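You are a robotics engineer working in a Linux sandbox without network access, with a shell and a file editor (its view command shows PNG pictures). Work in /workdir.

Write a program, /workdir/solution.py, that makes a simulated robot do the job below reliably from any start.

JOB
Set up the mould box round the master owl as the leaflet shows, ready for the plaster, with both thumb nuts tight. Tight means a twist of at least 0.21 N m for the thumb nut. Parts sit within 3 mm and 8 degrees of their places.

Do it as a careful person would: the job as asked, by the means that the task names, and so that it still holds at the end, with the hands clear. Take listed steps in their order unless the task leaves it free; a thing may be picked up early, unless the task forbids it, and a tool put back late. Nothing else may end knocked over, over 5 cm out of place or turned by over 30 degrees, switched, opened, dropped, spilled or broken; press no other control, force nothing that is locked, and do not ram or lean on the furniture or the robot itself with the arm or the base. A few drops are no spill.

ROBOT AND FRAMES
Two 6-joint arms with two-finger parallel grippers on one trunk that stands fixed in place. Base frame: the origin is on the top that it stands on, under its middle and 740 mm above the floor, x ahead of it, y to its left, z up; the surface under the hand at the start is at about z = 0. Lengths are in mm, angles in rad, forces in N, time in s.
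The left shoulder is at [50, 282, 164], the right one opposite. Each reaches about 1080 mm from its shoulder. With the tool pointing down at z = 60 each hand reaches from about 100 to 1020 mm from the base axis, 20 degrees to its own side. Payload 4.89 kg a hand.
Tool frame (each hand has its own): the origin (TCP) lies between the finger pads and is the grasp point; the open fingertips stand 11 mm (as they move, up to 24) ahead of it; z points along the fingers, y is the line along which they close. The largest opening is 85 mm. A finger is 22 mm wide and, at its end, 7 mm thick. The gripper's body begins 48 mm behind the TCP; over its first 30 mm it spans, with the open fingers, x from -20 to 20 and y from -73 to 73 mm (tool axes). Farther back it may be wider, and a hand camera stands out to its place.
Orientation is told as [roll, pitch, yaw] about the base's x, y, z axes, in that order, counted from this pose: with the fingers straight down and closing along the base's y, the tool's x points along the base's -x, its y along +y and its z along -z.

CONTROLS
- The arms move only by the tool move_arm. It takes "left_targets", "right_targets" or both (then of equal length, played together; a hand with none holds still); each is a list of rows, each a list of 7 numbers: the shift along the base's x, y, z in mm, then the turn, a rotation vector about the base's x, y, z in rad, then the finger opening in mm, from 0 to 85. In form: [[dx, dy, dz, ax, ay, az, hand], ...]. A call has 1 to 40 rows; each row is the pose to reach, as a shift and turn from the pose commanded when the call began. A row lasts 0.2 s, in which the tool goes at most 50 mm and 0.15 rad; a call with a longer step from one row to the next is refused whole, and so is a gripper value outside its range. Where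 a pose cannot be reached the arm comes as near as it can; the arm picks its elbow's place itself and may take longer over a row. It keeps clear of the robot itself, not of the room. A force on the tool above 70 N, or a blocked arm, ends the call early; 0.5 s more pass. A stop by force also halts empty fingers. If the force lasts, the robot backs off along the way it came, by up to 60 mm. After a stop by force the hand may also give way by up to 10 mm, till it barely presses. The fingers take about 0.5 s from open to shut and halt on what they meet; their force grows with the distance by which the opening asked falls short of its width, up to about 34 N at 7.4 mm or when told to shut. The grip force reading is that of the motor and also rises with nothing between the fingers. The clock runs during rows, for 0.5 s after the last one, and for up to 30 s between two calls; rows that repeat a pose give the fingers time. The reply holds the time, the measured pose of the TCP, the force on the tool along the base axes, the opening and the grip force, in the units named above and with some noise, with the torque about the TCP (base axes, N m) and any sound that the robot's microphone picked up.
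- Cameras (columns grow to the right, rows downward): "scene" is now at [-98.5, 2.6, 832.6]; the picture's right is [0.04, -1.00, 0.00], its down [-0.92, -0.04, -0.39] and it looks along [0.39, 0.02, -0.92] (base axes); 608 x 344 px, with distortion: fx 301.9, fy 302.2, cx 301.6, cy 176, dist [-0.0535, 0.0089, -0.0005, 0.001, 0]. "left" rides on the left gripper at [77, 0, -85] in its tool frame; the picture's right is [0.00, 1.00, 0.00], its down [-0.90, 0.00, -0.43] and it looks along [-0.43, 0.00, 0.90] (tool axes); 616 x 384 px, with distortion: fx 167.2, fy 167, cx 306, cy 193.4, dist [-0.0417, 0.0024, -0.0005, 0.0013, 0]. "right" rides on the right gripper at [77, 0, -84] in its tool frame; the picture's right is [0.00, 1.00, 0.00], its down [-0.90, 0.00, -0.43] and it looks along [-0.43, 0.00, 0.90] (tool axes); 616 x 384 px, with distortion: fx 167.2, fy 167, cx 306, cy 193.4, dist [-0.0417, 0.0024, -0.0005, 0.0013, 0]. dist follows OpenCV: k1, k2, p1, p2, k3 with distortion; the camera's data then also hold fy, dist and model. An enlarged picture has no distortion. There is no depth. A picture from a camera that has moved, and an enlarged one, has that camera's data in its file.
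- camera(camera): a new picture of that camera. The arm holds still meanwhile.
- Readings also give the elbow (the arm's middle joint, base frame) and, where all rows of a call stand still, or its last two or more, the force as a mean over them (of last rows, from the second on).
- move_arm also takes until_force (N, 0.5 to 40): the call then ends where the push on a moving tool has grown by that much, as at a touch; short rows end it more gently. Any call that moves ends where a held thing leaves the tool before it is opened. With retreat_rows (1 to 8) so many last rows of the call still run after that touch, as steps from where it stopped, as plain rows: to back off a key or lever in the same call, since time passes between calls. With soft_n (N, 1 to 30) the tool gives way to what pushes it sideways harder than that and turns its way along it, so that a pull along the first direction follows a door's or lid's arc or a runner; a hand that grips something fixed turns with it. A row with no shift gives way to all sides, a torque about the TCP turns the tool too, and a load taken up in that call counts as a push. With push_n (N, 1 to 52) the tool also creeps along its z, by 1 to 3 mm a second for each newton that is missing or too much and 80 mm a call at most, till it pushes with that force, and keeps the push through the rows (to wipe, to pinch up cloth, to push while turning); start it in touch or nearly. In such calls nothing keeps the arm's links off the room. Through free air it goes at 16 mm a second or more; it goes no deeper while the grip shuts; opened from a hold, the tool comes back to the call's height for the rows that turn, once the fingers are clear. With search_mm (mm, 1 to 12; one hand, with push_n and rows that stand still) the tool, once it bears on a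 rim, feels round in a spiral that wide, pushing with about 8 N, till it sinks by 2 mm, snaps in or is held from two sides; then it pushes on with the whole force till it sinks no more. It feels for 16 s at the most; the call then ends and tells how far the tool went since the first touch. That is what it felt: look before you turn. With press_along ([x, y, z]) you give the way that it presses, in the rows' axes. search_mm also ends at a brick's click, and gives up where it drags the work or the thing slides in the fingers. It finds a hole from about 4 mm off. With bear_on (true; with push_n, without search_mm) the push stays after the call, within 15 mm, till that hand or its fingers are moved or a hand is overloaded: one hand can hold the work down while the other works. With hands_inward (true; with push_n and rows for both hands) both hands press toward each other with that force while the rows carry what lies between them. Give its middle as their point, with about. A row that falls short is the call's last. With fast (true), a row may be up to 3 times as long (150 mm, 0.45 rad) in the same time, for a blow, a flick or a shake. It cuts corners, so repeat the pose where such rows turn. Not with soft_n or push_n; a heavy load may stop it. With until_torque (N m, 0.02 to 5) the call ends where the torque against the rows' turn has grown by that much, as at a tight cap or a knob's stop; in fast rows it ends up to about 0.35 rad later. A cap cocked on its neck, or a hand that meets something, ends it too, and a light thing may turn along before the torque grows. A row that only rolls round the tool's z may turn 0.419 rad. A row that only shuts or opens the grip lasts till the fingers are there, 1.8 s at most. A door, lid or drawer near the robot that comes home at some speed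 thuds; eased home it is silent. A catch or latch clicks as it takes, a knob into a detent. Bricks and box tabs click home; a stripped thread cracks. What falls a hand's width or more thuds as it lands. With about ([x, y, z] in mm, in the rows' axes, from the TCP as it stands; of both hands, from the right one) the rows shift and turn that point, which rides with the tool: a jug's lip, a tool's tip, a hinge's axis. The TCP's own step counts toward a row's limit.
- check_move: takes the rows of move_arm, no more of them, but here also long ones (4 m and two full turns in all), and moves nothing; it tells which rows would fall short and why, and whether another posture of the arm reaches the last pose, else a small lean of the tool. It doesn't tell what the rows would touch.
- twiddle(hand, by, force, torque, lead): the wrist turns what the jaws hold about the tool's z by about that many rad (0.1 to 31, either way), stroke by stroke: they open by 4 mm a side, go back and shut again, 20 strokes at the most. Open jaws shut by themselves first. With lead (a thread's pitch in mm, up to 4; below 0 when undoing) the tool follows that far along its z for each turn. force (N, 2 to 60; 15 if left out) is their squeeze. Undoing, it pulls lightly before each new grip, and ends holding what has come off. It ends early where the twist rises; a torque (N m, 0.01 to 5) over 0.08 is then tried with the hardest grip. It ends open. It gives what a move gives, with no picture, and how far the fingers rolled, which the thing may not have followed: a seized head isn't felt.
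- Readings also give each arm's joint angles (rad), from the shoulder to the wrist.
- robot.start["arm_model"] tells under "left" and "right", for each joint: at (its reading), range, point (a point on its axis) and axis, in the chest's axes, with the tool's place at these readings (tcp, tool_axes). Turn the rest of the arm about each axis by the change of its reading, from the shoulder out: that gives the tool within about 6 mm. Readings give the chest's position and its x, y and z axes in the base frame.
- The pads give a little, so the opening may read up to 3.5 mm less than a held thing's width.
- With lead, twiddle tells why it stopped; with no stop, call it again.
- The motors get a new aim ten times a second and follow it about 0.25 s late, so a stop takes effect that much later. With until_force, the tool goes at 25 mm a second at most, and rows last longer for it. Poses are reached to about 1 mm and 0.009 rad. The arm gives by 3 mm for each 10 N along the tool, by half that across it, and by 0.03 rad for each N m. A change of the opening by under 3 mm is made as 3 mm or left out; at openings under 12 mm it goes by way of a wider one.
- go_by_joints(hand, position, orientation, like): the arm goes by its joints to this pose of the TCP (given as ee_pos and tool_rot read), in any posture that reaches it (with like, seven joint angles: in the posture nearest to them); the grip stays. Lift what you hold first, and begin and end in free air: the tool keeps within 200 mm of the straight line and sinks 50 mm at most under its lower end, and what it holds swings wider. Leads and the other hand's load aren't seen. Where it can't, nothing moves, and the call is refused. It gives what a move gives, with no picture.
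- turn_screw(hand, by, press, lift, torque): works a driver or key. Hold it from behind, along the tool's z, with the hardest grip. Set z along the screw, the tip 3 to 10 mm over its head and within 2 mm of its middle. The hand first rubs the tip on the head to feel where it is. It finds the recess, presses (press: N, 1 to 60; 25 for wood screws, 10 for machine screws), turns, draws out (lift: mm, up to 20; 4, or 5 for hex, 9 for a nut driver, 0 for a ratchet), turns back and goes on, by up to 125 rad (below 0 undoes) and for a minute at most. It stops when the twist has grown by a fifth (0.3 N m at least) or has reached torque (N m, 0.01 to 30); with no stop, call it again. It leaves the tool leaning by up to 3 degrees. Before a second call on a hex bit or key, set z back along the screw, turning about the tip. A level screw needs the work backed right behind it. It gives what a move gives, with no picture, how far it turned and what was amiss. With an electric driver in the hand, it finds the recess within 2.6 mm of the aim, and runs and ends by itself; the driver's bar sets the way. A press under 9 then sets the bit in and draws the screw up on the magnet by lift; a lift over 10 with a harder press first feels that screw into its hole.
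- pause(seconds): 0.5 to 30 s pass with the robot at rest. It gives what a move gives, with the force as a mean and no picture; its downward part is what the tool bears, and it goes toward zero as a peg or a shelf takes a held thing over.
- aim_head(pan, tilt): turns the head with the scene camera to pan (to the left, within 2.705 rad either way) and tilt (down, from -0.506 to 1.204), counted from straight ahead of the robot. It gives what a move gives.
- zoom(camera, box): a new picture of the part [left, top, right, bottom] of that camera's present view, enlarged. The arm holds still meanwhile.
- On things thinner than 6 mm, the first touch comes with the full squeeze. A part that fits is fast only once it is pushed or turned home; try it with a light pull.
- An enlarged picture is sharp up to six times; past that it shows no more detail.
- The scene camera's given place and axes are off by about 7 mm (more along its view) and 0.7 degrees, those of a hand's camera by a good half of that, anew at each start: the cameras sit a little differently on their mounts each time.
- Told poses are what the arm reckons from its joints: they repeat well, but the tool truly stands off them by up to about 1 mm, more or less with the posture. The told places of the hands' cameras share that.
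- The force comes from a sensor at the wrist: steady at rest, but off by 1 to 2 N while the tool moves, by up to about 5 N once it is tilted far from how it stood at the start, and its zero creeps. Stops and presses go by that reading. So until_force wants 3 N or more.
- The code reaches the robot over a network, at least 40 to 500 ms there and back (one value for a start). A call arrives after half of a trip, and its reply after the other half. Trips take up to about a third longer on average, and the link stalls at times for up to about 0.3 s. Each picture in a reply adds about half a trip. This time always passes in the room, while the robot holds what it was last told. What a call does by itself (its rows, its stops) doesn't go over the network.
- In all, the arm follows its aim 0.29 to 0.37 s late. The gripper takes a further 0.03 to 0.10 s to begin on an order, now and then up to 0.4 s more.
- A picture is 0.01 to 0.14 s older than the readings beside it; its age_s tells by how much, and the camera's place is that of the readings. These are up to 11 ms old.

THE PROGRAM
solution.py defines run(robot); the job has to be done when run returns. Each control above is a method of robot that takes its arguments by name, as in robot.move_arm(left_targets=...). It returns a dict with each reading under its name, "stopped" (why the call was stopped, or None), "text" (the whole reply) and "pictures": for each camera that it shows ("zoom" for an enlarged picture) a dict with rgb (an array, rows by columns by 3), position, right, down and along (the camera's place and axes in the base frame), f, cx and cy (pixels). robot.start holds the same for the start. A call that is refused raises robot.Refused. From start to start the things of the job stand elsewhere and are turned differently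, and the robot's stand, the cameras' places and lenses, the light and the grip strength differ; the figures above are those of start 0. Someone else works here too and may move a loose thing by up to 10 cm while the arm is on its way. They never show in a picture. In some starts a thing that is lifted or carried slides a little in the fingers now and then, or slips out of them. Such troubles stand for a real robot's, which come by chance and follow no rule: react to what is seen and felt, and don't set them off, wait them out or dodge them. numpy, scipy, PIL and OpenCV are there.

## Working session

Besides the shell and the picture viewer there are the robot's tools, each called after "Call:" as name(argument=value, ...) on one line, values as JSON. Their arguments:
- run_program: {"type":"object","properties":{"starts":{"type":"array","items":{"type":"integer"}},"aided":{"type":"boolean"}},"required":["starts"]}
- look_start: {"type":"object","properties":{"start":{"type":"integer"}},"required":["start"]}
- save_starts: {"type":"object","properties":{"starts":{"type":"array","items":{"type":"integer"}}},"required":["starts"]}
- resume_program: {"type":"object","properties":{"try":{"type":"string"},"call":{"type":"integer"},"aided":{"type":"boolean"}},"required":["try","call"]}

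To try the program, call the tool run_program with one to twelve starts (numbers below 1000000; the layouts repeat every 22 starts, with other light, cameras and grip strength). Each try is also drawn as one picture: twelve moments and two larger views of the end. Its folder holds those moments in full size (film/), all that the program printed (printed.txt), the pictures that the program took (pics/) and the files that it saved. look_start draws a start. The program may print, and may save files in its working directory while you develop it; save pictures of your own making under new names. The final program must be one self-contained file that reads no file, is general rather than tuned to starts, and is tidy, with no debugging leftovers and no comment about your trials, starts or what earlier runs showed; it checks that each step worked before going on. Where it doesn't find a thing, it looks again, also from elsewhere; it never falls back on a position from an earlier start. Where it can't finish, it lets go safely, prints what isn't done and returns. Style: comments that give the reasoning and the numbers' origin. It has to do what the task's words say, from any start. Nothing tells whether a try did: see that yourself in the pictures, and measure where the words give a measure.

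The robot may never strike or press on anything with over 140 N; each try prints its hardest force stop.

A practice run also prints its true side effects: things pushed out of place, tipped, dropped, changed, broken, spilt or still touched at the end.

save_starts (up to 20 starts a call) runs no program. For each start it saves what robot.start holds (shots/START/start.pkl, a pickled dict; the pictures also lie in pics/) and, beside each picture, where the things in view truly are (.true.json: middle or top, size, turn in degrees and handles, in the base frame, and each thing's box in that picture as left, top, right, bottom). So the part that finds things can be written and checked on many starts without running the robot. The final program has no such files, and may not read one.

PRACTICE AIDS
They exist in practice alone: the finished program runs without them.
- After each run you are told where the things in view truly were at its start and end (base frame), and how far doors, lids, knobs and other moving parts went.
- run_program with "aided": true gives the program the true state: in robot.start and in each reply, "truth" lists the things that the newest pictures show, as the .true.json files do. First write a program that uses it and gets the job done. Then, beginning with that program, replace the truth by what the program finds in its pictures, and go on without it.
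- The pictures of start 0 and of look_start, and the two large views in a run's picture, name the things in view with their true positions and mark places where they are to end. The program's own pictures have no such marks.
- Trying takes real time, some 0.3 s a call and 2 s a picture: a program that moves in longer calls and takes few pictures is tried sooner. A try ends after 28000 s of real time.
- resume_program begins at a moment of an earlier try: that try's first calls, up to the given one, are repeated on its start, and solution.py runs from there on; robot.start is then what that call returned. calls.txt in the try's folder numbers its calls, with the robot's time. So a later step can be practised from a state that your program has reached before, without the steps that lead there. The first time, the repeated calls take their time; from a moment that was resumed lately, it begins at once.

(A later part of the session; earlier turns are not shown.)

```bash
cd /workdir/dev; cat e_find.py f_parts.py
```

```text
# ----------------------------------------------------------------------------
# Finding things: blobs of a thing's colour, matched by outline, confirmed by edges.
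# ----------------------------------------------------------------------------

class Colours:
    """A view's colours as log(R/G) and log(G/B), counted from the table's own, which
    cancels the camera's cast; and its brightness over that of the table nearby."""

    def __init__(self, view, free):
        log = np.log(view.smooth + 4)
        tint = -np.diff(log, axis=2)
        sample, centre = tint[::3, ::3][free[::3, ::3]], np.array([0.09, 0.22])     # beige
        for radius in (0.18, 0.1, 0.06):
            near = sample[np.linalg.norm(sample - centre, axis=1) < radius]
            centre = np.median(near, axis=0) if len(near) > 200 else centre
        self.red, self.yellow = np.moveaxis(tint - centre, 2, 0)
        self.table = np.hypot(self.red, self.yellow) < 0.09
        weight = (self.table & free)[::8, ::8].astype(np.float32) + 1e-4
        level = cv2.GaussianBlur(weight * log[::8, ::8, 1], (0, 0), 8) / cv2.GaussianBlur(weight, (0, 0), 8)
        self.light = np.exp(log[..., 1] - cv2.resize(level, tuple(view.size)))
        self.grey = (np.abs(self.red + 0.1) < 0.17) & (self.yellow < -0.07) & (self.yellow > -0.42)


# Each limit lies midway between the colour clusters that the things form.
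COLOUR = {
    "green": lambda c: (c.red < -0.28) & (c.yellow > -0.1),
    "yellow": lambda c: (c.yellow > 0.33) & (c.red < 0.45 * c.yellow),
    "clay": lambda c: (c.red > 0.2) & (c.yellow > 0.17 * c.red) & (c.yellow < 1.3 * c.red),
    "red": lambda c: (c.red > 0.27) & (c.yellow < 0.25 * c.red),
    "blue": lambda c: (c.red + c.yellow < -0.36) & (c.yellow < -0.1),
    "wood": lambda c: (c.red > 0.03) & (c.red < 0.25) & (c.yellow > 0.07) & (c.yellow < 0.4),
    "white": lambda c: c.grey & (c.light > 0.62),
    "black": lambda c: (c.red < 0.08) & (c.red > -0.3) & (c.yellow < 0) & (c.light < 0.55),
    "grey": lambda c: c.grey & (c.yellow < -0.11),
    "not table": lambda c: ~c.table,
}


def slide(shape, poses, view, votes, way, size):
    """Slides the shape's outline in each pose over the view, by up to `way` pixels, at a scale
    that makes its radius `size` pixels. A pixel votes 1 if it has the thing's colour, -1 if not
    and 0 if it is hidden. The poses share their middle. Returns (merit, best pose) for each."""
    middle = apply(poses[0], shape.middle)
    pixel, shrink = view.project(middle), size / (shape.radius * view.pixels_per_mm(middle))
    edge = int(1.5 * size)
    half = np.round(np.multiply(way, shrink)).astype(int) + edge
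    window = cv2.warpAffine(votes, np.c_[np.eye(2) * shrink, half - pixel * shrink], tuple(2 * half + 1))
    matches = []
    for T in poses:
        clouds = [(view.project(apply(T, piece)) - pixel) * shrink + edge for piece in shape.pieces]
        body = fill(clouds, (2 * edge + 1,) * 2)
        stencil = (1.4 * body - 0.4 * grown(body, size / 10)).astype(np.float32)
        _, most, _, corner = cv2.minMaxLoc(cv2.matchTemplate(window, stencil, cv2.TM_CCORR))
        end = view.on_level(pixel + (np.add(corner, edge) - half) / shrink, middle[2])
        matches.append((most / max(body.sum(), 1), shifted(T, end - middle)))
    return matches


def turned(T, about, yaws):
    """The pose turned about the upright through one of its own points."""
    x, y, _ = apply(T, about)
    return [flat(x, y, yaw) @ flat(-x, -y) @ T for yaw in yaws]


def guesses(kind, rest, view, votes, blob):
    """The two likeliest poses for a blob: the best, and the best that faces the other way."""
    shape, (left, top, width, height) = kind.mark, blob
    middle = apply(rest, shape.middle)
    start = view.on_level((left + width / 2, top + height / 2), middle[2])
    radius = shape.radius * view.pixels_per_mm(start)
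    step = PI / 24                          # moves the rim by 3 of the 22 pixels in the radius
    poses = turned(shifted(rest, start - middle), shape.middle, np.arange(*kind.turns, step))
    matches = sorted(slide(shape, poses, view, votes, (width / 2 + radius / 2, height / 2 + radius / 2), 22),
                     key=lambda match: -match[0])
    best = [matches[0][1]]
    best += [T for _, T in matches if angle(T, best[0]) > PI / 2][:1]
    fine = np.linspace(-step, step, 9)
    return [max(slide(shape, turned(T, shape.middle, fine), view, votes, (radius / 4,) * 2, 55),
                key=lambda match: match[0])[1] for T in best]


def quality_of(kind, T, edges, view, coloured, free):
    """0 unless enough of the thing is in view, has its colour, stands out from what is
    round it and shows its edges; 1 if all that is wholly so."""
    shown = view.at(free, apply(T, kind.mark.points)).mean()
    if shown < 0.4 or edges < 0.45:
        return 0.0
    body = view.outline([apply(T, piece) for piece in kind.mark.pieces])
    rim = grown(body, 4 * view.pixels_per_mm(T[:3, 3])) & ~body
    cover, spill = ((coloured & free & area).sum() / max((free & area).sum(), 1) for area in (body, rim))
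    return (cover > 0.55 and spill < 0.45) * shown * (cover - spill + 2 * edges) / 3


LEVEL = (1e-3, 1e-5, 1e-5)      # doubt about the height and tilt of a thing that rests on the table


def spot(kinds, most, view, colours, free, others, level=LEVEL):
    """Up to `most` things of these kinds, which share a colour, in the `free` pixels of a view,
    as (quality, kind, pose), the best first. Their pixels are taken out of `free`."""
    coloured = COLOUR[kinds[0].colour](colours)
    found, count = [], -1
    while count < len(found) < most:        # things that touch form one blob, so look again
        count, trials = len(found), []
        votes = cv2.blur(np.where(free, np.where(coloured, 1, -1), 0).astype(np.float32), (3, 3))
        for *blob, area in cv2.connectedComponentsWithStats((votes > 0.3).astype(np.uint8))[2][1:]:
            scale = view.pixels_per_mm(view.on_level(np.add(blob[:2], np.divide(blob[2:], 2)), 0))
            if area < 0.12 * (kinds[0].mark.radius * scale) ** 2:
                continue
            for kind, rest in [(kind, rest) for kind in kinds for rest in kind.rests]:
                reach = 1.5 + 0.03 * kind.shape.radius
                for guess in guesses(kind, rest, view, votes, blob):
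                    T, edges = fit(kind.shape, guess, view, (reach, reach, *level, 0.1), reach, others)
                    trials.append((quality_of(kind, T, edges, view, coloured, free), edges, kind, T))
        for quality, edges, kind, T in sorted(trials, key=lambda trial: -trial[0]):
            if quality > 0.5 and len(found) < most and quality_of(kind, T, edges, view, coloured, free) > 0.8 * quality:
                found.append((quality, kind, T))
                body = view.outline([apply(T, piece) for piece in kind.shape.pieces])
                free &= ~grown(body, 2 * view.pixels_per_mm(T[:3, 3]))
    return found

# ----------------------------------------------------------------------------
# The things of the job, how each is held, and where the leaflet puts it.
# ----------------------------------------------------------------------------

class Kind:
    """period: the turn after which the thing looks the same.
    mark: the part of the shape that has its colour, if not all.
    grips: (x, y, height of the fingertips, width, turn); at turn 0 the fingers close along y.
    lean: how far the hand may lean when it seats the thing.
    entry: how far above its seat the thing first meets what guides it.
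    drop: how far above its seat it has to be let go."""

    def __init__(self, name, shape, colour=None, period=2 * PI, turns=None, mark=None,
                 grips=(), lean=0.0, entry=0.0, drop=0.0):
        self.name, self.shape, self.colour, self.period = name, shape, colour, period
        self.turns, self.mark = turns or (0, period), mark or shape
        self.grips, self.lean, self.entry, self.drop = grips, lean, entry, drop
        self.rests = [np.eye(4)]
        self.alike = [flat(0, 0, yaw) for yaw in np.arange(0, 2 * PI - 1e-6, period)]
        _, spread = np.unique(np.round(shape.points / 20), axis=0, return_index=True)
        self.balls = np.c_[shape.points[spread], np.full(len(spread), 3.0)]

    def like(self, T, other):
        """Of the poses that look the same as T, the one nearest to `other`."""
        yaw = yaw_of(inv(T) @ other)
        return T @ flat(0, 0, yaw if self.period == ROUND else self.period * np.round(yaw / self.period))


ROUND = PI / 6                  # a turned part is tried in twelve turns
CLAYS = [Kind("clay half", clay_shape(side), "clay", lean=0.55, entry=14,
              grips=[(x, side * y, 3, width, 0) for x, y, width in ((0, 33.6, 23), (-27, 32.6, 25))])
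         for side in (1, -1)]
# The fingertips have to stay above the clay, so the owl falls the last few millimetres.
OWL = Kind("owl", owl_shape(), "white", lean=0.0, entry=16, drop=4, grips=[(7, 0, 13, 39.2, 0)])
PLUG = Kind("plug", plug_shape(), "yellow", lean=0.0, entry=16,
            grips=[(-4, 0, 17.5, 25.4, 0), (0, 0, 17.5, 36.6, PI / 2)])
STUD = Kind("stud", stud_shape(), "green", ROUND, entry=10.2, grips=[(0, 0, 11.7, 14.8, 0)])
LONG_BOARD = Kind("long board", board_shape(190, 70, NOTCH_X, (39, 70)), "white", PI, lean=0.55, entry=24,
                  grips=[(x, 0, 48, 8, 0) for x in (0, 35)])
# Gripped in its middle, a short board would put a finger too near the post.
SHORT_BOARD = Kind("short board", board_shape(140, 62, GROOVE_Y, (0, 31)), "blue", PI, lean=0.55, entry=62,
                   grips=[(x, 0, 40, 8, 0) for x in (26,)])
CLAW = Kind("claw", claw_shape(), "red", lean=0.27, entry=SCREW_TOP - BOX_TOP + 6,
            grips=[(3, 0, 7.5, 24, 0), (0, 0, 7.5, 54, PI / 2)])
NUT = Kind("thumb nut", nut_shape(), "black", ROUND, entry=SCREW_TOP - 95, grips=[(0, 0, 6.5, 29.5, 0)])

BASE = Kind("base", base_shape(), "grey")
BLOCK = Kind("stud block", Shape([brick((-85, 85), (-18, 18), (0, 16))], step=3.0), "wood", PI)
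RACK = Kind("rack", Shape([brick((-35, 35), (-90, 90), (0, 18))], step=3.0))
RACK_SLOTS = [(kind, flat(0, y, 0, 6)) for kind, y in
              ((LONG_BOARD, 69), (LONG_BOARD, 23), (SHORT_BOARD, -23), (SHORT_BOARD, -69))]
# The white boards are too like the table, so the rack is found with all four by the blue ones.
FULL_RACK = Kind("rack", joined((RACK.shape, np.eye(4)), *((kind.shape, T) for kind, T in RACK_SLOTS), step=3.0),
                 "blue", mark=joined(*((kind.shape, T) for kind, T in RACK_SLOTS[2:]), step=6.0))
# The leaflet faces the robot, and only its lower part is seen against the table.
LEAFLET = Kind("leaflet", leaflet_shape(), "not table", turns=(-2.4, -0.7), mark=Shape(
    [np.array([(x, y, z) for x in (-210, 210) for y, z in ((0, 3), (114, 190), (5, 3))])], step=9.0))


class Thing:
    """T is its pose, or None while that is not known; seat is where it belongs on the base."""

    def __init__(self, kind, seat=None, hosts=()):
        self.kind, self.seat, self.hosts = kind, seat, hosts
        self.T, self.done = None, False


def parts_in_order():
    """The parts in the order of the leaflet's steps, with their seats as its top view shows."""
    clays = [Thing(kind, flat(0, 0, 0, PLATE_TOP)) for kind in CLAYS]
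    studs = [Thing(STUD, flat(x, side * y, 0, PLATE_TOP + CLAY_HEIGHT - STUD.entry), [clay])
             for clay, side in zip(clays, (1, -1)) for x, y in STUD_HOLES]
    long_boards = [Thing(LONG_BOARD, flat(0, y, 0, GROOVE_FLOOR)) for y in (GROOVE_Y, -GROOVE_Y)]
    return (clays + [Thing(OWL, flat(-12, 0, 0, PLATE_TOP)), Thing(PLUG, flat(50.3, 0, 0, PLATE_TOP))]
            + studs + long_boards
            + [Thing(SHORT_BOARD, flat(x, 0, PI / 2, PLATE_TOP), long_boards) for x in (NOTCH_X, -NOTCH_X)]
            + [Thing(CLAW, flat(0, 0, yaw) @ flat(POST_X - CLAW_HOLE_X, 0, 0, BOX_TOP - 6)) for yaw in (0, PI)]
            + [Thing(NUT, flat(x, 0, 0, 95)) for x in (POST_X, -POST_X)])
```

```bash
cd /workdir/dev; cat g_rig.py
```

```text
# ----------------------------------------------------------------------------
# The robot: readings, pictures and moves that keep clear of all that is known.
# ----------------------------------------------------------------------------

class Trouble(Exception):
    """A step did not work out; it may be tried again."""


# The robot stops by itself about 40 mm short of its other arm and 20 to 36 mm short of
# its own shoulder, as measured with check_move against the bodies above.
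OTHER_ARM_MARGIN, OWN_ARM_MARGIN = 42.0, 34.0
ROOM_MARGIN = 12.0              # to walls, leaflet and mast, whose places are known to some 5 mm
TRAVEL_MARGIN = 20.0            # to things, on the way, where rows cut corners
TRAVEL_HEIGHT = 50.0            # over the owl, the tallest thing that may lie about unnoticed
LEVERS = np.array([700, 700, 600, 350, 300, 100])       # mm that the hand moves for each rad of a joint


class Arm:
    def __init__(self, hand, start):
        self.hand = hand
        self.read(start)
        self.opening, self.held, self.grip = 85.0, None, None
        self.lens = start["pictures"][hand]
        self.camera = inv(self.tool) @ camera_pose(self.lens)
        self.mount = np.eye(4)      # the camera's true pose, counted from the told one

    def read(self, reply):
        position, turn, joints, self.width = (
            reply[f"{self.hand}_{name}"] for name in ("ee_pos", "tool_rot", "joint angles", "grip_width"))
        self.tool = pose(position, Rotation.from_euler("xyz", turn).as_rotvec()) @ TOOL_DOWN
        self.q = np.delete(joints, 2)       # the third of the seven readings is no joint

    def balls(self, opening=None):
        """The hand with what it holds."""
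        balls = hand_balls(self.opening if opening is None else opening)
        if self.held:
            balls = np.vstack([balls, carried(self.grip[None], self.held.kind.balls)[0]])
        return balls


class Rig:
    def __init__(self, robot):
        self.robot = robot
        self.arms = {hand: Arm(hand, robot.start) for hand in SIDE}
        self.scene_lens, self.scene_error = robot.start["pictures"]["scene"], np.eye(4)
        self.things, self.walls = [], []
        self.random = np.random.default_rng(0)

    def other(self, arm):
        return self.arms["left" if arm.hand == "right" else "right"]

    def call(self, control, **arguments):
        try:
            reply = getattr(self.robot, control)(**arguments)
        except self.robot.Refused as refusal:
            raise Trouble(f"{control} was refused: {refusal}") from None
        for arm in self.arms.values():
            if arm.hand + "_ee_pos" in reply:
                arm.read(reply)
            if arm.held:
                arm.held.T = arm.tool @ arm.grip
        return reply

    # Pictures.

    def placed(self, but=None):
        """The things whose place is known and that are in no hand."""
        held = [arm.held for arm in self.arms.values()]
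        return [thing for thing in self.things if thing.T is not None and thing is not but and thing not in held]

    def block_robot(self, view, slack):
        joints, openings = ({hand: getattr(arm, name) for hand, arm in self.arms.items()} for name in ("q", "width"))
        view.blocked = view.outline(robot_pieces(joints, openings, view.eye, slack)) | (view.rgb.max(2) == 0)
        return view

    def zoom(self, camera, lens, T, points, tiles=1):
        """Enlarged pictures that together show these points from the camera pose T."""
        c = apply(inv(T), points)
        ideal = np.clip(c[:, :2] / np.maximum(c[:, 2:], 10), -2.2, 2.2)
        square = (ideal ** 2).sum(1, keepdims=True)
        pixels = ideal * (1 + lens["dist"][0] * square + lens["dist"][1] * square ** 2) * lens["f"]
        size, least = np.array(lens["rgb"].shape[1::-1]), np.array([64, 40])
        pixels = np.clip(pixels + (lens["cx"], lens["cy"]), 0, size)
        span = np.maximum(np.ptp(pixels, axis=0), least)
        low = np.clip((pixels.min(0) + pixels.max(0) - span) / 2, 0, size - span)
        boxes = [np.r_[np.floor(low + span * tile / tiles), np.ceil(low + span * np.add(tile, 1) / tiles)]
                 for tile in itertools.product(range(tiles), repeat=2)]
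        return [self.call("zoom", camera=camera, box=np.minimum(b, np.r_[size, size]).astype(int).tolist())
                ["pictures"]["zoom"] for b in boxes]

    def hand_view(self, arm, points):
        picture, = self.zoom(arm.hand, arm.lens, arm.tool @ arm.camera @ arm.mount, points)
        view = View(picture["rgb"], camera_pose(picture) @ arm.mount, picture["f"], (picture["cx"], picture["cy"]))
        return self.block_robot(view, 0.008)

    def scene_view(self, points):
        """Three by three enlarged pictures, put together: about one pixel to the millimetre.
        They all look the same way and differ only in scale and centre."""
        tiles = self.zoom("scene", self.scene_lens, camera_pose(self.scene_lens), points, tiles=3)
        f = np.median([tile["f"] for tile in tiles])
        lows = [-np.array([tile["cx"], tile["cy"]]) * f / tile["f"] for tile in tiles]
        highs = [low + np.array(tile["rgb"].shape[1::-1]) * f / tile["f"] for low, tile in zip(lows, tiles)]
        corner = np.min(lows, 0)
        width, height = (np.max(highs, 0) - corner).astype(int)
        rgb = np.zeros((height, width, 3), np.uint8)
        for low, tile in zip(lows, tiles):
            cv2.warpAffine(tile["rgb"], np.c_[np.eye(2) * f / tile["f"], low - corner], (width, height), rgb,
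                           cv2.INTER_LINEAR, cv2.BORDER_TRANSPARENT)
        return self.block_robot(View(rgb, self.scene_error @ camera_pose(tiles[0]), f, -corner), 0.014)

    # Clearances: how many mm are left beyond the margin, for each row of joint angles.

    def obstacles(self, but=None):
        """What has to be passed with a wide berth, and what the fingers may come close to."""
        room, things = self.walls + MAST, []
        for thing in self.placed(but):
            (room if thing.kind is LEAFLET else things).extend(moved(thing.T, thing.kind.shape.boxes))
        return Boxes(room), Boxes(things)

    @staticmethod
    def clearance(hand, q, balls, obstacles):
        """Columns: the arm to the room and to itself; the hand to things; the hand's height."""
        room, things = obstacles
        parts = capsules(hand, q)
        links_, held = link_balls(parts[2:]), carried(tool_poses(hand, q), balls)
        own = np.minimum(link_gap(held, parts[:4] + parts[5:6]), link_gap(link_balls(parts[7:]), parts[:4]))
        wide = np.minimum.reduce([room.gap(links_), things.gap(links_), room.gap(held),
                                  (links_[..., 2] - links_[..., 3]).min(1)])
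        return np.c_[np.minimum(own - OWN_ARM_MARGIN, wide - ROOM_MARGIN), things.gap(held),
                     (held[..., 2] - held[..., 3]).min(1)]

    def apart(self, arm, q, balls, other_q):
        """The clearance to the other arm when that stands at other_q."""
        other = self.other(arm)
        tool = tool_poses(other.hand, other_q)
        body = np.concatenate([link_balls(capsules(arm.hand, q)[2:]), carried(tool_poses(arm.hand, q), balls)], 1)
        its_balls = carried(tool, other.balls())[0]
        its_hand = Boxes([(tool[0] @ pose((20, 0, -60)), np.array([80.0, 75.0, 85.0]), False)]
                         + [box(*zip(its_balls[:, :3].min(0), its_balls[:, :3].max(0)))] * bool(other.held))
        return np.minimum(link_gap(body, capsules(other.hand, other_q)), its_hand.gap(body)) - OTHER_ARM_MARGIN

    # Ways from one posture to another.

    def route(self, arm, goal, opening):
        """Joint angles to pass through: straight, else over the top, else by a random search."""
        obstacles, balls, other_q = self.obstacles(), arm.balls(opening), self.other(arm).q
        ends = np.array([arm.q, goal])

        def spare(q):
            margins = (0, TRAVEL_MARGIN, TRAVEL_HEIGHT)
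            return np.c_[self.clearance(arm.hand, q, balls, obstacles) - margins, self.apart(arm, q, balls, other_q)]

        # An end may lie within the margins; the way then has to leave them steadily or straight up.
        at_ends = np.minimum(spare(ends), 0) - 0.5

        def free(a, b, steadily=0.1):
            q = np.linspace(a, b, int(np.abs((b - a) * LEVERS).max() / 12) + 2)
            gone = np.abs((q[:, None] - ends) * LEVERS).max(2)
            allowed = np.minimum((at_ends + steadily * gone[..., None]).min(1), 0)
            return all((spare(q[i::4]) >= allowed[i::4]).all() for i in (2, 0, 1, 3) if i < len(q))

        if free(*ends):
            return list(ends)
        tools = tool_poses(arm.hand, ends)
        for height in (160, 220, 300, 400):
            over = joints_for(arm.hand, [shifted(T, UP * max(height - T[2, 3], 0)) for T in tools])
            way = [ends[0], *over, ends[1]]
            if not np.isnan(over).any() and all(map(free, way, way[1:], (0, 0.1, 0))):
                return way
        return self.random_route(ends, free)

    def random_route(self, ends, free):
        """Grows a tree of free steps from each end until they meet (RRT-Connect), then cuts it short."""
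        trees = [[[end]] for end in ends]       # each branch is held as its whole way from the root

        def grow(tree, aim):
            way = min(tree, key=lambda way: np.linalg.norm((aim - way[-1]) * LEVERS))
            step = way[-1] + (aim - way[-1]) * min(1, 150 / max(np.linalg.norm((aim - way[-1]) * LEVERS), 1e-9))
            if free(way[-1], step):
                tree.append(way + [step])
                return tree[-1]
            return None

        for i in range(600):
            aim = self.random.normal(ends[self.random.integers(2)], (0.5, 0.4, 0.4, 0.4, 0.15, 0.8))
            mine = grow(trees[i % 2], np.clip(aim, JOINT_LOW, JOINT_HIGH))
            while mine and (theirs := grow(trees[1 - i % 2], mine[-1])):
                if np.allclose(theirs[-1], mine[-1]):
                    rest = (mine + theirs[::-1])[::-1 if i % 2 else 1]
                    way = rest[:1]
                    while len(rest) > 1:
                        rest = rest[next((j for j in range(len(rest) - 1, 1, -1) if free(rest[0], rest[j])), 1):]
                        way.append(rest[0])
                    return way
        raise Trouble("no free way was found")

    # Moves.

    def follow(self, arm, poses, opening=None, **options):
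        """Takes the tool through poses that are at most a row apart; returns the last reply.
        The rows count from the measured pose, which takes up the arm's own small error."""
        arm.opening = arm.opening if opening is None else opening
        start = arm.tool
        while poses:
            rows, poses = poses[:22], poses[22:]        # 22 rows turn by less than half a turn
            targets = [[*(T[:3, 3] - start[:3, 3]), *turn_of(T @ inv(start)), arm.opening] for T in rows]
            reply = self.call("move_arm", **{arm.hand + "_targets": np.round(targets, 5).tolist()}, **options)
            if reply["stopped"]:
                break
            start = rows[-1]
        return reply

    def line(self, arm, goal, step=40.0, **options):
        rows = int(max(distance(arm.tool, goal) / step, angle(arm.tool, goal) / 0.13)) + 1
        return self.follow(arm, [blend(arm.tool, goal, i / rows) for i in range(1, rows + 1)] + [goal], **options)

    def arrive(self, arm, goal, reply):
        if reply["stopped"] or distance(arm.tool, goal) > 6 or angle(arm.tool, goal) > 0.04:
            raise Trouble(f"the {arm.hand} arm did not get there: {reply['stopped']}")

    def move(self, arm, goal, **options):
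        """A straight move through free air."""
        self.arrive(arm, goal, self.line(arm, goal, **options))

    def travel(self, arm, goal, opening=None):
        """Goes round all obstacles to these joint angles."""
        way = self.route(arm, goal, max(arm.width, opening or 0))
        poses = []
        for a, b in zip(way, way[1:]):
            fine = tool_poses(arm.hand, np.linspace(a, b, 11))
            rows = 10 * max(max(distance(A, B) / 45, angle(A, B) / 0.135) for A, B in zip(fine, fine[1:]))
            rows = int(max(rows, np.abs(b - a).max() / 0.2)) + 1
            # Each corner is repeated, so that the arm, which lags, does not cut it.
            poses += [*tool_poses(arm.hand, np.linspace(a, b, rows + 1)[1:]), fine[-1]]
        self.arrive(arm, poses[-1], self.follow(arm, poses, opening))

    def set_fingers(self, arm, opening):
        return self.follow(arm, [arm.tool], opening)

    def parking(self, arm):
        """Postures for an idle arm, the handiest first: raised, with the tool down and swung
        outward or inward; then with the arm bolt upright, which clears the table round its foot."""
        folded = [(pan, -0.1, 1.6, 1.5, PI / 2, 0) for pan in (-0.45, -0.2, -0.05, 0.1, -0.9, -1.4, 0.4, 0.8)]
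        upright = [(pan, -0.15, 0.5, 0.35, PI / 2, 0) for pan in (0, -0.6, 0.6, -1.2, 1.2, -1.8, 1.8, -2.3, -2.8)]
        q = np.array(folded + upright)
        spare = self.clearance(arm.hand, q, arm.balls(), self.obstacles())
        return q[(spare > (8, TRAVEL_MARGIN, TRAVEL_HEIGHT)).all(1)]

    def park(self, arm, q=None):
        q = next(iter(self.parking(arm)), arm.q) if q is None else q
        if np.abs(q - arm.q).max() > 0.03:
            self.travel(arm, q)

    def go(self, arm, q, park, opening=None):
        """Sends the other arm to `park` and this one to q; if this one is in the way, it yields first."""
        other = self.other(arm)
        if self.apart(arm, arm.q[None], arm.balls(), park)[0] < 0:
            self.park(arm)
        self.park(other, park)
        self.travel(arm, q, opening)
```

```bash
cd /workdir/dev; cat h_look.py
```

```text
# ----------------------------------------------------------------------------
# Looking: the table, the cameras' errors, the search for things, and close looks.
# ----------------------------------------------------------------------------

def around(thing, margin):
    """Points that frame a thing with a margin."""
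    cloud = thing.kind.shape.cloud
    low, high = cloud.min(0) - (margin, margin, 0), cloud.max(0) + (margin, margin, 2)
    return apply(thing.T, brick(*zip(low, high)))


def levelled(T):
    return flat(T[0, 3], T[1, 3], yaw_of(T))


class Looker(Rig):
    CELL = 10.0     # the table is mapped in cells this wide, to know where no camera has looked yet

    def __init__(self, robot):
        super().__init__(robot)
        self.parts = parts_in_order()
        self.leaflet, self.base, self.rack, self.block = (Thing(kind) for kind in (LEAFLET, BASE, RACK, BLOCK))
        self.things = [self.leaflet, self.base, self.rack, self.block] + self.parts
        self.set_table((-110, -660), (780, 700))       # as far as the arms could reach on it
        self.walls = []

    def set_table(self, low, high):
        """The table stands in a corner, with walls along its far and its left edge."""
        self.table = np.array([low[:2], high[:2]], float)
        self.walls = [box((high[0], 2000), (-2000, 2000), (-800, 2000)),
                      box((-2000, 2000), (high[1], 2000), (-800, 2000))]

    def table_corners(self):
        return brick(*self.table.T, (0, 0))

    def occluders(self, but=None):
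        return [(thing.kind.shape, thing.T) for thing in self.things if thing.T is not None and thing is not but]

    def bare_table(self, view, but=None):
        """The pixels that show the table, or something on it that is not known yet."""
        ground = view.on_level(np.indices(view.size[::-1])[::-1].transpose(1, 2, 0), 0)[..., :2]
        free = ((ground > self.table[0]) & (ground < self.table[1] + 15)).all(2) & ~view.blocked
        for shape, T in self.occluders(but):
            if view.inside(view.project(apply(T, shape.points[::20])), -30).any():
                body = view.outline([apply(T, piece) for piece in shape.pieces])
                free &= ~grown(body, min(2 * view.pixels_per_mm(T[:3, 3]), 12))
        return free

    def first_look(self):
        """Finds the table's edges and the base, and from the base the scene camera's height and tilt."""
        self.call("aim_head", pan=0.0, tilt=1.17)       # nearly as far down as the head goes
        self.scene_lens = self.call("camera", camera="scene")["pictures"]["scene"]
        reach = self.table_corners()
        for attempt in range(4):
            view = self.scene_view(reach)
            colours = Colours(view, ~view.blocked)
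            # The table is the largest plain patch of its colour; the floor is like it, but patterned.
            plain = (np.hypot(colours.red, colours.yellow) < 0.06) & ~view.blocked
            _, labels, stats, _ = cv2.connectedComponentsWithStats((~grown(~plain, 4)).astype(np.uint8))
            pixels = np.argwhere(grown(labels == 1 + stats[1:, 4].argmax(), 4))[::5, ::-1]
            self.set_table(*np.percentile(view.on_level(pixels, 0), (0.03, 99.97), axis=0))
            for _, _, T in spot([BASE], 1, view, colours, self.bare_table(view), (), level=(10, 0.015, 0.015)):
                self.base.T = levelled(T)
                self.scene_error = self.base.T @ inv(T)
                view.T = self.scene_error @ view.T
                self.set_table(*np.percentile(view.on_level(pixels, 0), (0.03, 99.97), axis=0))
                self.forget_cover()
                return self.survey(view)
            for arm in self.arms.values():
                parks = self.parking(arm)
                self.park(arm, parks[2 * attempt % len(parks)])
        raise Trouble("the base is nowhere to be seen")

    def forget_cover(self):
        x, y = (np.arange(low + 15, high - 15, self.CELL) for low, high in self.table.T)
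        self.cells = np.stack(np.meshgrid(x, y, [0.0], indexing="ij"), -1)[:, :, 0]
        self.unseen = np.ones(self.cells.shape[:2], bool)

    def missing(self):
        return [thing for thing in self.things if thing.T is None]

    def survey(self, view):
        """Looks for all missing things in a view, the large ones first."""
        free = self.bare_table(view)
        colours = Colours(view, free)
        for kinds in ([LEAFLET], [BASE], [RACK], CLAYS, [PLUG], [BLOCK], [CLAW], [STUD], [OWL], [NUT]):
            wanted = [thing for thing in self.missing() if thing.kind in kinds]
            sought = [FULL_RACK] if kinds == [RACK] else kinds
            for _, kind, T in spot(sought, len(wanted), view, colours, free, self.occluders()) if wanted else ():
                if kind is FULL_RACK:
                    self.rack.T = T
                    for board_kind, slot in RACK_SLOTS:
                        next(thing for thing in self.missing() if thing.kind is board_kind).T = T @ slot
                elif thing := next((thing for thing in self.missing() if thing.kind is kind), None):
                    thing.T = T
        clear = ~grown(~free, min(10 * view.pixels_per_mm(view.on_level(view.size / 2, 0)), 25))
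        self.unseen &= ~view.at(clear, self.cells.reshape(-1, 3)).reshape(self.unseen.shape)

    def search(self, wanted, near=None):
        """Looks until the wanted things are found: round the point `near`, then with the scene
        camera, then with the hands at each patch of the table that no camera has shown yet."""
        def done():
            return all(thing.T is not None for thing in wanted)

        if near is not None:
            self.forget_cover()
            self.look_at(near)
        if not done():
            for arm in self.arms.values():
                self.park(arm)
            self.survey(self.scene_view(self.table_corners()))
        for _ in range(14):
            if done():
                return
            balls = np.c_[self.cells.reshape(-1, 3) + 8 * UP, np.zeros(self.unseen.size)][:, None]
            feet = [link for hand in SIDE for link in capsules(hand, np.zeros(6))[:1]]
            gaps = np.minimum.reduce([boxes.gap(balls) for boxes in self.obstacles()] + [link_gap(balls, feet)])
            patches = cv2.GaussianBlur((self.unseen & (gaps > 14).reshape(self.unseen.shape)).astype(float), (0, 0), 2)
            if patches.max() < 0.25:
                break
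            # Things lie where the robot can work: the nearer to the base, the likelier.
            away = np.linalg.norm(self.cells - (self.base.T[:3, 3] if near is None else near), axis=2)
            target = self.cells.reshape(-1, 3)[((patches > 0.2) * patches * np.exp(-away / 250)).argmax()]
            self.look_at(target)
            self.unseen &= np.linalg.norm(self.cells - target, axis=2) > 35
        if not done():
            raise Trouble("not found: " + ", ".join(thing.kind.name for thing in wanted if thing.T is None))

    def posture(self, arm, q, balls, merit):
        """Of rows of postures q (n, k, 6), the one of most merit for which the other arm can
        make room. Returns (merit, its index, the other arm's posture) or None."""
        other, best = self.other(arm), None
        parks = self.parking(other)
        # A park costs more the less handy it is, and the present one costs nothing.
        costs = [0 if np.abs(park - other.q).max() < 0.03 else 0.5 + 0.2 * i for i, park in enumerate(parks)]
        for i in np.argsort(-merit)[:12]:
            if merit[i] == -np.inf or (best and merit[i] < best[0]):
                break
            for j in np.argsort(costs):
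                if self.apart(arm, q[i], balls, parks[j]).min() > 0:
                    best = max(best or (-np.inf,), (merit[i] - costs[j], i, parks[j]), key=lambda b: b[0])
                    break
        return best

    def lookout(self, arm, tools, target):
        """Of these tool poses, the handiest from which the camera has a free sight of the target."""
        q = joints_for(arm.hand, tools)
        q = q[~np.isnan(q).any(1)]
        if not len(q):
            return None
        obstacles, balls = self.obstacles(), arm.balls()
        safe = (self.clearance(arm.hand, q, balls, obstacles) > (3, TRAVEL_MARGIN, TRAVEL_HEIGHT)).all(1)
        merit = np.minimum(self.sight_gap(arm, q, target, obstacles), 30) / 10 - self.effort(arm, q)
        best = self.posture(arm, q[:, None], balls, np.where(safe, merit, -np.inf))
        return best and (best[0], arm, q[best[1]], best[2])

    def sight_gap(self, arm, q, target, obstacles):
        """How far the line from the hand's camera to a point passes by everything else."""
        eyes = (tool_poses(arm.hand, q) @ arm.camera)[:, None, :3, 3]
        line = target + 25 * UP + (eyes - target - 25 * UP) * np.linspace(0.05, 0.9, 12)[:, None]
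        line = np.concatenate([line, np.zeros((*line.shape[:2], 1))], 2)
        other = self.other(arm)
        links_ = capsules(arm.hand, q)[:4] + capsules(other.hand, other.q)[:3]
        return np.minimum.reduce([boxes.gap(line) for boxes in obstacles] + [link_gap(line, links_)])

    @staticmethod
    def effort(arm, q):
        return np.linalg.norm((q - arm.q) * LEVERS, axis=1) / 500

    def look_at(self, target):
        """Surveys the table round a point with whichever hand sees it best."""
        choices = []
        for arm in self.arms.values():
            # The camera looks 25 degrees past the fingers, and they hide what is beyond 40.
            tools = [flat(*target[:2], yaw) @ pose((77 - back, 0, height)) @ TOOL_DOWN
                     for yaw in np.arange(12) * PI / 6 for back, height in ((0, 180), (120, 180), (60, 280), (180, 280))]
            choices.append(self.lookout(arm, tools, target))
        for _, arm, q, park in sorted(filter(None, choices), key=lambda choice: -choice[0])[:1]:
            self.go(arm, q, park)
            self.survey(self.hand_view(arm, target + brick((-170, 170), (-170, 170), (0, 0))))

    def calibrate(self, arm):
        """Measures how the hand's camera really sits. The hand turns on the spot over the base,
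        which shows the tool's axis in the camera's frame; a step aside shows the turn about it."""
        x, y = np.clip(self.base.T[0, 3], 240, 380), self.base.T[1, 3]
        middle, sights = flat(x, y, 0, 230), []
        roll = joints_for(arm.hand, middle @ TOOL_DOWN)[0, 5]
        turns = [np.sign(arm.q[5] + 1e-9) * turn for turn in (2.36, 0.79, -0.79, -2.36)]
        for aside, turn in [(0, turn) for turn in turns] + [(-110 * SIDE[arm.hand], turns[-1] / 3)]:
            tool = shifted(middle, (0, aside, 0)) @ TOOL_DOWN @ flat(0, 0, turn - roll)
            if choice := self.lookout(arm, [tool], self.base.T[:3, 3]):
                self.go(*choice[1:])
                view = self.hand_view(arm, around(self.base, 30))
                free = self.bare_table(view, self.base)
                for _, _, T in spot([BASE], 1, view, Colours(view, free), free, (), level=(8, 0.02, 0.02)):
                    T, _ = fit(BASE.shape, T, view, (9, 9, 9, 0.05, 0.05, 0.05), 1.5, self.occluders(self.base))
                    sights.append((view.T @ inv(arm.mount), view.T, T))
        if len(sights) < 3:
            raise Trouble(f"the {arm.hand} hand did not see the base")
        # The painted owl tells the base's ends apart; most views decide.
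        ends = [flat(0, 0, PI * (angle(T, self.base.T) > PI / 2)) for _, _, T in sights]
        flip = flat(0, 0, PI * (np.mean([end[0, 0] for end in ends]) < 0))
        start = levelled(sights[0][2] @ ends[0] @ flip)
        probes = brick((-100, 100), (-60, 60), (PLATE_TOP, BOX_TOP))
        seen = [(told, apply(inv(used) @ T @ end @ flip, probes)) for (told, used, T), end in zip(sights, ends)]

        def unknowns(p):
            return pose(p[:3], p[3:6]), start @ pose((*p[6:8], 0), p[8:])

        def misses(p):
            mount, base = unknowns(p)
            # The mount's errors are told as 4 mm and 0.007 rad; the views agree to about 0.3 mm.
            return np.r_[np.ravel([apply(told @ mount, points) - apply(base, probes) for told, points in seen]),
                         p[:3] / 8, p[3:6] / 0.01, p[8:10] / 0.002]

        result = least_squares(misses, np.zeros(11), x_scale="jac")
        if np.abs(result.fun[:-8]).max() > 2.5:
            raise Trouble("the views of the base do not agree")
        arm.mount, base = unknowns(result.x)
        return levelled(base), flip

    def align_scene(self, base, flip):
        """Moves the scene camera, and all that it found, to agree with a hand's view of the base."""
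        change = base @ inv(self.base.T @ flip)
        self.scene_error = change @ self.scene_error
        for thing in self.placed():
            thing.T = change @ thing.T
        self.base.T = base
        # Each wall is taken at its place beside the work.
        edges = apply(change, [(self.table[0, 0], 0, 0), (200, self.table[0, 1], 0),
                               (self.table[1, 0], 0, 0), (200, self.table[1, 1], 0)])
        self.set_table(np.diag(edges[:2]), np.diag(edges[2:]))

    def sight(self, arm, thing):
        """Measures a thing's pose from close by; where it is not there, its pose becomes unknown."""
        view = self.hand_view(arm, around(thing, 22))
        kind, others = thing.kind, self.occluders(thing)
        if abs(thing.T[2, 3]) < 1 and tilt_of(thing.T) < 0.01:
            free = self.bare_table(view, thing)
            found = [T for _, _, T in spot([kind], 2, view, Colours(view, free), free, others)]
            T = min(found, key=lambda T: distance(T, thing.T), default=None)
        else:
            guesses = [thing.T @ flat(x, y) for y in (0, 4, -4, 8, -8) for x in (0, 5, -5)]
            T, edges = best_fit(kind.shape, guesses, view, (3, 3, 0.3, 0.01, 0.003, 0.03), 2.5, others, thing.T)
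            T = T if edges > 0.5 else None
        thing.T = None if T is None else kind.like(T, thing.T)

    def sight_base(self, arm):
        """Measures the base anew, as this hand sees it from here."""
        view = self.hand_view(arm, around(self.base, 6))
        start = levelled(self.base.T)
        guesses = [start @ flat(x, y) for x in (0, 5, -5) for y in (0, 5, -5)]
        T, edges = best_fit(BASE.shape, guesses, view, (3, 3, 0.7, 0.002, 0.002, 0.02), 2.5, self.occluders(self.base))
        if edges < 0.55:
            raise Trouble("the base is not where it was")
        for part in self.parts:
            if part.done:
                part.T = T @ inv(self.base.T) @ part.T
        self.base.T = T
        return view

    def sight_held(self, arm):
        """Measures how the part sits in the hand. The pads fix it sideways, but it may slide or swivel."""
        part = arm.held
        view = self.hand_view(arm, around(part, 8))
        slips = [pose()] + [pose((x, 0, z), (0, swivel, 0))
                            for z in (0, 4, 8) for x in (0, 4, -4) for swivel in (0, 0.15, -0.15)][1:]
        T, edges = best_fit(part.kind.shape, [arm.tool @ slip @ arm.grip for slip in slips], view,
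                            (2, 0.5, 1, 0.005, 0.03, 0.012), 2.5, (), arm.tool)
        if edges < 0.4:
            raise Trouble(f"the {part.kind.name} cannot be made out in the hand")
        arm.grip, part.T = inv(arm.tool) @ T, T
```

```bash
cd /workdir/dev; cat i_job.py z_debug.py; cat sh.py tl.py
```

```text
# ----------------------------------------------------------------------------
# The job: choosing grasps, taking each part, seating it and checking it.
# ----------------------------------------------------------------------------

HOVER = 70.0            # from this far back along the tool a part lies in the middle of the picture
LEANS = (0.0, 0.26, 0.52, 0.78)


class Grasp:
    """A way to hold a part. `tool` is the tool's pose in the part's frame."""

    def __init__(self, x, y, tip, width, turn, flip, lean):
        self.width, self.lean = width, abs(lean)
        # A leaning finger, 22 mm wide, is raised until its lower corner is where its tip would be.
        self.tool = (flat(x, y, turn + flip, tip + 11 * abs(np.sin(lean))) @ TOOL_DOWN
                     @ pose(turn=(0, lean, 0)) @ pose((0, 0, -tip_reach(width))))


class Job(Looker):
    def stance(self, arm, tools, backs, opening, part, base_merit=0.0):
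        """The best of these tool poses to work at, each come to from `backs` away.
        Returns (merit, its index, the joints at its far end, the other arm's posture) or None."""
        shares = (0, 0.12, 0.3, 0.6, 1)
        q = joints_for(arm.hand, [shifted(T, back * share) for T, back in zip(tools, backs) for share in shares])
        q = q.reshape(len(tools), len(shares), 6)
        index = np.nonzero(np.ptp(q[..., 5], axis=1) < 1)[0]        # also drops those out of reach
        if not len(index):
            return None
        q, balls, obstacles = q[index], hand_balls(opening), self.obstacles(part)
        spare = self.clearance(arm.hand, q.reshape(-1, 6), balls, obstacles).reshape(len(q), -1, 3).min(1)
        target = tools[0][:3, 3] - 15 * UP
        merit = (np.minimum(spare[:, 1], 8) + np.minimum(spare[:, 0], 20) / 5 - self.effort(arm, q[:, -1])
                 - np.maximum(np.abs(q[:, 0, 5]) - 2.5, 0) * 8
                 + np.minimum(self.sight_gap(arm, q[:, -1], target, obstacles), 10) / 4)
        if part.kind is NUT:
            merit -= np.abs(q[:, 0, 5])
        best = self.posture(arm, q, balls, np.where((spare > (0, 0.8, 0.5)).all(1), merit, -np.inf))
        return best and (best[0], index[best[1]], q[best[1], -1], best[2])

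    def seat_of(self, part):
        return self.base.T @ part.seat

    def set_down_stance(self, arm, part, target, tool, width):
        """The stance for setting a part down at `target`, with the tool at `tool` in its frame."""
        kind = part.kind
        targets = [shifted(target, kind.drop * UP) @ alike for alike in kind.alike]
        best = self.stance(arm, [T @ tool for T in targets], [UP * (kind.entry + 25)] * len(targets), width + 7, part)
        return best and (best[0], targets[best[1]], *best[2:])

    def plan(self, part, target):
        """The best hand and grasp to take a part to `target`, or anywhere if that is None."""
        kind, plans = part.kind, []
        for lean in LEANS:
            if (target is not None and lean > kind.lean) or (plans and max(plans)[0] > 20):
                break
            grasps = [Grasp(x, y, tip if target is not None else min(tip, 3), width, turn, flip, way * lean)
                      for x, y, tip, width, turn in kind.grips
                      for flip in ((0, PI) if kind.period != ROUND else (0,)) for way in ((1, -1) if lean else (1,))]
            for arm, grasp in itertools.product(self.arms.values(), grasps):
                end = (14,) if target is None else self.set_down_stance(arm, part, target, grasp.tool, grasp.width)
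                tools = [part.T @ alike @ grasp.tool for alike in kind.alike]
                for play in (16, 9) if end else ():
                    if start := self.stance(arm, tools, [-HOVER * T[:3, 2] for T in tools], grasp.width + play, part):
                        merit = start[0] + end[0] - 8 * lean + (play - 16) / 2
                        plans.append((merit, len(plans), arm, grasp, tools[start[1]], grasp.width + play, *start[2:]))
        return max(plans)[2:] if plans else None

    def take(self, part, target):
        """Picks a part up so that it can go to `target`; returns the arm, or None if no grasp allows that."""
        sure = False
        for _ in range(6):
            if part.T is None:
                self.search([part], near=last)
            if not (plan := self.plan(part, target)):
                return None
            arm, grasp, tool, opening, q, park = plan
            self.go(arm, q, park, opening)
            if sure:
                break
            last, expected = part.T[:3, 3] * (1, 1, 0), part.T
            self.sight(arm, part)
            sure = part.T is not None and distance(part.T, expected) < 10
        else:
            raise Trouble(f"the {part.kind.name} does not stay put")
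        reply = self.line(arm, tool, until_force=5)
        if distance(arm.tool, tool) > 2.5:
            self.back_off(arm)
            raise Trouble(f"the hand met something on its way to the {part.kind.name}")
        self.set_fingers(arm, 0)
        # The pads give by up to 3.5 mm.
        if not -4.5 < arm.width - grasp.width < 2.5:
            self.set_fingers(arm, opening)
            self.back_off(arm)
            raise Trouble(f"the fingers closed to {arm.width} mm on the {part.kind.name}")
        # The pads have centred the part and turned it square to them.
        slid = (inv(arm.tool) @ tool)[:3, 3] * (1, 0, 1)
        arm.held, arm.grip, arm.gripped = part, shifted(inv(tool) @ part.T, slid), grasp.width
        self.back_off(arm)
        return arm

    def back_off(self, arm, way=None):
        self.move(arm, shifted(arm.tool, -HOVER * arm.tool[:3, 2] if way is None else way))

    def let_go(self, arm):
        part = arm.held
        self.set_fingers(arm, arm.gripped + 7)
        arm.held = None
        part.T = shifted(part.T, -part.kind.drop * UP)

    def seat(self, arm):
        part, kind = arm.held, arm.held.kind
        if not (end := self.set_down_stance(arm, part, self.seat_of(part), inv(arm.grip), arm.gripped)):
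            raise Trouble(f"the {kind.name} cannot be seated from this grasp")
        _, target, q, park = end
        self.go(arm, q, park)
        for height in (kind.entry + 6, kind.entry + 3):
            self.sight_base(arm)
            self.sight_held(arm)
            target = kind.like(self.seat_of(part), part.T)
            self.move(arm, shifted(target, height * UP) @ inv(arm.grip))
        home = shifted(target, kind.drop * UP)
        self.line(arm, shifted(home, (0 if kind.drop else -2.5) * UP) @ inv(arm.grip), until_force=5)
        if kind is NUT:
            raise Trouble("stop at the nut")
        for _ in range(2):
            if part.T[2, 3] - home[2, 3] > 1.2:
                self.follow(arm, [arm.tool] * 2, push_n=10, search_mm=3, press_along=[0, 0, -1])
        self.let_go(arm)
        self.back_off(arm, 50 * UP)
        self.check(arm, part)

    def check(self, arm, part):
        self.sight_base(arm)
        view = self.hand_view(arm, around(part, 6))
        seat = part.kind.like(self.seat_of(part), part.T)
        T, edges = best_fit(part.kind.shape, [seat, part.T], view, (1.5, 1.5, 1.5, 0.03, 0.03, 0.03), 2.5,
                            self.occluders(part), seat)
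        part.T = T
        part.done = edges > 0.4 and distance(T, seat) < 2 and angle(T, seat) < 0.08
        if not part.done:
            raise Trouble(f"the {part.kind.name} is not in its place")

    def run(self):
        self.first_look()
        for i, arm in enumerate(self.arms.values()):
            base, flip = self.calibrate(arm)
            if i == 0:
                self.align_scene(base, flip)
            if self.missing():
                self.survey(self.scene_view(self.table_corners()))
        if self.missing():
            self.search(self.parts)
        for part in self.parts:
            arm = self.take(part, self.seat_of(part))
            self.seat(arm)


def run(robot):
    Job(robot).run()

# ---- development only ----
import pickle, time, traceback, os
from PIL import Image
np.set_printoptions(precision=2, suppress=True, linewidth=170)
DBG = dict(n=0, calls=0, t=0.0, job=None, pics=0)
def rel(A, B):
    D = inv(A) @ B
    return '(%.2f %.2f %.2f | %.0f %.0f %.0f mrad)' % (*D[:3, 3], *(1000 * turn_of(D)))
def log(*a): print('[%d %.0fs]' % (DBG['calls'], DBG['t']), *a, flush=True)
_call = Rig.call
def call(self, control, **k):
    r = _call(self, control, **k); DBG['calls'] += 1; DBG['t'] = r.get('time', DBG['t']); DBG['job'] = self; DBG['reply'] = r
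    opts = {a: b for a, b in k.items() if 'targets' not in a}
    if control not in ('zoom', 'camera', 'aim_head') and (opts or r['stopped']):
        hand = k.get('hand') or ('left' if 'left_targets' in k else 'right')
        extra = [l for l in r['text'].split('\n') if not l.startswith(('left_', 'right_', 'time', 'chest', 'head'))]
        log('  ', control, opts, 'z %.2f' % r[hand + '_ee_pos'][2], 'F', r[hand + '_force'], 'M', r[hand + '_ft_torque'], 'w', r[hand + '_grip_width'], '|', ' / '.join(extra)[:400])
    return r
Rig.call = call
def wrap(cls, name, after=None, before=None):
    f = getattr(cls, name)
    def g(self, *a, **k):
        s = before(self, *a, **k) if before else None
        t = time.process_time(); r = f(self, *a, **k); DBG['cpu'] = time.process_time() - t
        if after: after(self, s, r, *a, **k)
        return r
    setattr(cls, name, g)
def snap(self, name, things, view=None):
    view = view or DBG['view']; im = view.rgb.copy(); DBG['pics'] += 1
    im[view.blocked] = im[view.blocked] * 0.7 + (0, 0, 50)
    for t in things:
        if t.T is not None:
            for u in view.project(apply(t.T, visible_edges(t.kind.shape, t.T, view, self.occluders(t))[0])):
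                cv2.circle(im, tuple(int(x * 8) for x in u), 5, (255, 0, 255), -1, cv2.LINE_AA, 3)
    n = 'd%03d_%s' % (DBG['calls'], name.replace(' ', '_'))
    Image.fromarray(im).save(n + '.jpg', quality=88)
    if view.size[0] < 700:
        pickle.dump(dict(png=cv2.imencode('.png', view.rgb)[1], T=view.T, f=view.f, centre=view.centre, blocked=np.packbits(view.blocked), things=[(t.kind.name, t.T) for t in self.things],
                     focus=[self.things.index(t) for t in things], arms={h: (a.tool, a.q, a.width, a.grip) for h, a in self.arms.items()}), open(n + '.pkl', 'wb'))
def keep(self, s, r, *a, **k): DBG['view'] = r
wrap(Rig, 'hand_view', keep); wrap(Rig, 'scene_view', keep)
_best_fit = best_fit
def best_fit(*a, **k):
    r = _best_fit(*a, **k); DBG['edges'] = r[1]; return r
_spot = spot
def spot(*a, **k):
    r = _spot(*a, **k); DBG['edges'] = r[0][0] if r else 0; return r
_lsq = least_squares
def least_squares(*a, **k):
    r = _lsq(*a, **k); log('calib', r.x[:3], 1000 * r.x[3:6], 'tilt', 1000 * r.x[8:10], 'rms %.2f max %.2f n %d' % (r.fun[:-8].std(), np.abs(r.fun[:-8]).max(), len(r.fun) // 24)); return r
def a_survey(self, s, r, view):
    new = [t for t in s if t.T is not None]
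    log('survey %.1fs' % DBG['cpu'], 'found', [(t.kind.name, *t.T[:2, 3].round().astype(int).tolist()) for t in new] if len(new) < 6 else len(new), 'missing', [t.kind.name for t in self.missing()]); snap(self, 'survey', new)
wrap(Looker, 'survey', a_survey, lambda self, v: self.missing())
wrap(Looker, 'look_at', None, lambda self, t: log('look_at', t))
wrap(Looker, 'align_scene', lambda self, s, r, *a: log('table', self.table.ravel(), 'base', self.base.T[:2, 3], np.degrees(yaw_of(self.base.T)).round(1)))
def a_sight(self, s, r, arm, t):
    log('sight', t.kind.name, 'LOST' if t.T is None else rel(s, t.T), 'q %.2f' % DBG['edges']); snap(self, 'sight_' + t.kind.name, [t])
wrap(Looker, 'sight', a_sight, lambda self, arm, t: t.T)
def a_base(self, s, r, arm):
    log('  base', rel(s, self.base.T), 'z %.2f e %.2f' % (self.base.T[2, 3], DBG['edges'])); snap(self, 'base', [self.base])
wrap(Looker, 'sight_base', a_base, lambda self, arm: self.base.T)
def a_held(self, s, r, arm):
    D = arm.grip @ inv(s); log('  held', rel(pose(), D), 'e %.2f' % DBG['edges'], 'w', arm.width, 'off seat', rel(arm.held.kind.like(self.seat_of(arm.held), arm.held.T), arm.held.T)); snap(self, 'held_' + arm.held.kind.name, [arm.held])
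wrap(Looker, 'sight_held', a_held, lambda self, arm: arm.grip)
wrap(Job, 'plan', lambda self, s, r, part, target: log('plan %.1fs' % DBG['cpu'], part.kind.name, part.T[:3, 3], r and (r[0].hand, 'lean', r[1].lean, 'open', r[3], 'q', r[4], 'park', r[5][[0, 2]])))
wrap(Rig, 'route', lambda self, s, r, *a: (len(r) not in (2, 4) or DBG['cpu'] > 1.5) and log('route', len(r), '%.1fs' % DBG['cpu']))
wrap(Job, 'let_go', None, lambda self, arm: log('  let go at', rel(arm.held.kind.like(self.seat_of(arm.held), arm.held.T), arm.held.T)))
_check = Job.check
def check(self, arm, part):
    try: return _check(self, arm, part)
    finally:
        if part.T is not None: log('CHECK', part.kind.name, part.done, rel(part.kind.like(self.seat_of(part), part.T), part.T), 'e %.2f' % DBG['edges'])
        snap(self, 'check_' + part.kind.name, [part])
Job.check = check
_T = Trouble.__init__
def _init(self, *a): _T(self, *a); log('TROUBLE', *a)
Trouble.__init__ = _init
_run = run
def run(robot):
    try: _run(robot)
    except Exception: print(traceback.format_exc()[-1500:])
from tl import *
import numpy as np,cv2,os
run=sorted(glob.glob(f'/workdir/runs/{sys.argv[1]}*'))[0];cols=int(sys.argv[2]);sc=float(sys.argv[3])
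fs=[f for p in sys.argv[4:] for f in sorted(glob.glob(f'{run}/{p}')) if f[-3:] in('jpg','png')]
ims=[]
for f in fs:
    im=np.array(Image.open(f).convert('RGB'))
    if im.shape[1]>700 and len(fs)>1: im=cv2.resize(im,(616,int(616*im.shape[0]/im.shape[1])),interpolation=cv2.INTER_AREA)
    cv2.putText(im,os.path.basename(f)[:-4],(4,16),0,.6,(255,255,0),2);ims.append(im)
sheet(ims,cols,sc=sc);print(len(ims))
import pickle,sys,glob,time
from PIL import Image
def load(*mods):
    g=sys._getframe(1).f_globals
    for m in mods: exec(compile(open(f'/workdir/dev/{m}.py').read(),m,'exec'),g)
def sheet(ims,cols,path='/tmp/a.png',sc=1):
    import numpy as np,cv2
    h=max(i.shape[0] for i in ims);w=max(i.shape[1] for i in ims);rows=(len(ims)+cols-1)//cols
    W=np.zeros((h*rows,w*cols,3),np.uint8)
    for k,i in enumerate(ims): W[k//cols*h:k//cols*h+i.shape[0],k%cols*w:k%cols*w+i.shape[1]]=i
    Image.fromarray(cv2.resize(W,None,fx=sc,fy=sc,interpolation=cv2.INTER_AREA)).save(path)
def dots(im,uv,c=(255,0,255)):
    import numpy as np,cv2
    for u in uv: cv2.circle(im,tuple(int(round(x*8)) for x in np.clip(u,-1e4,1e4)),6,c,-1,cv2.LINE_AA,3)
```

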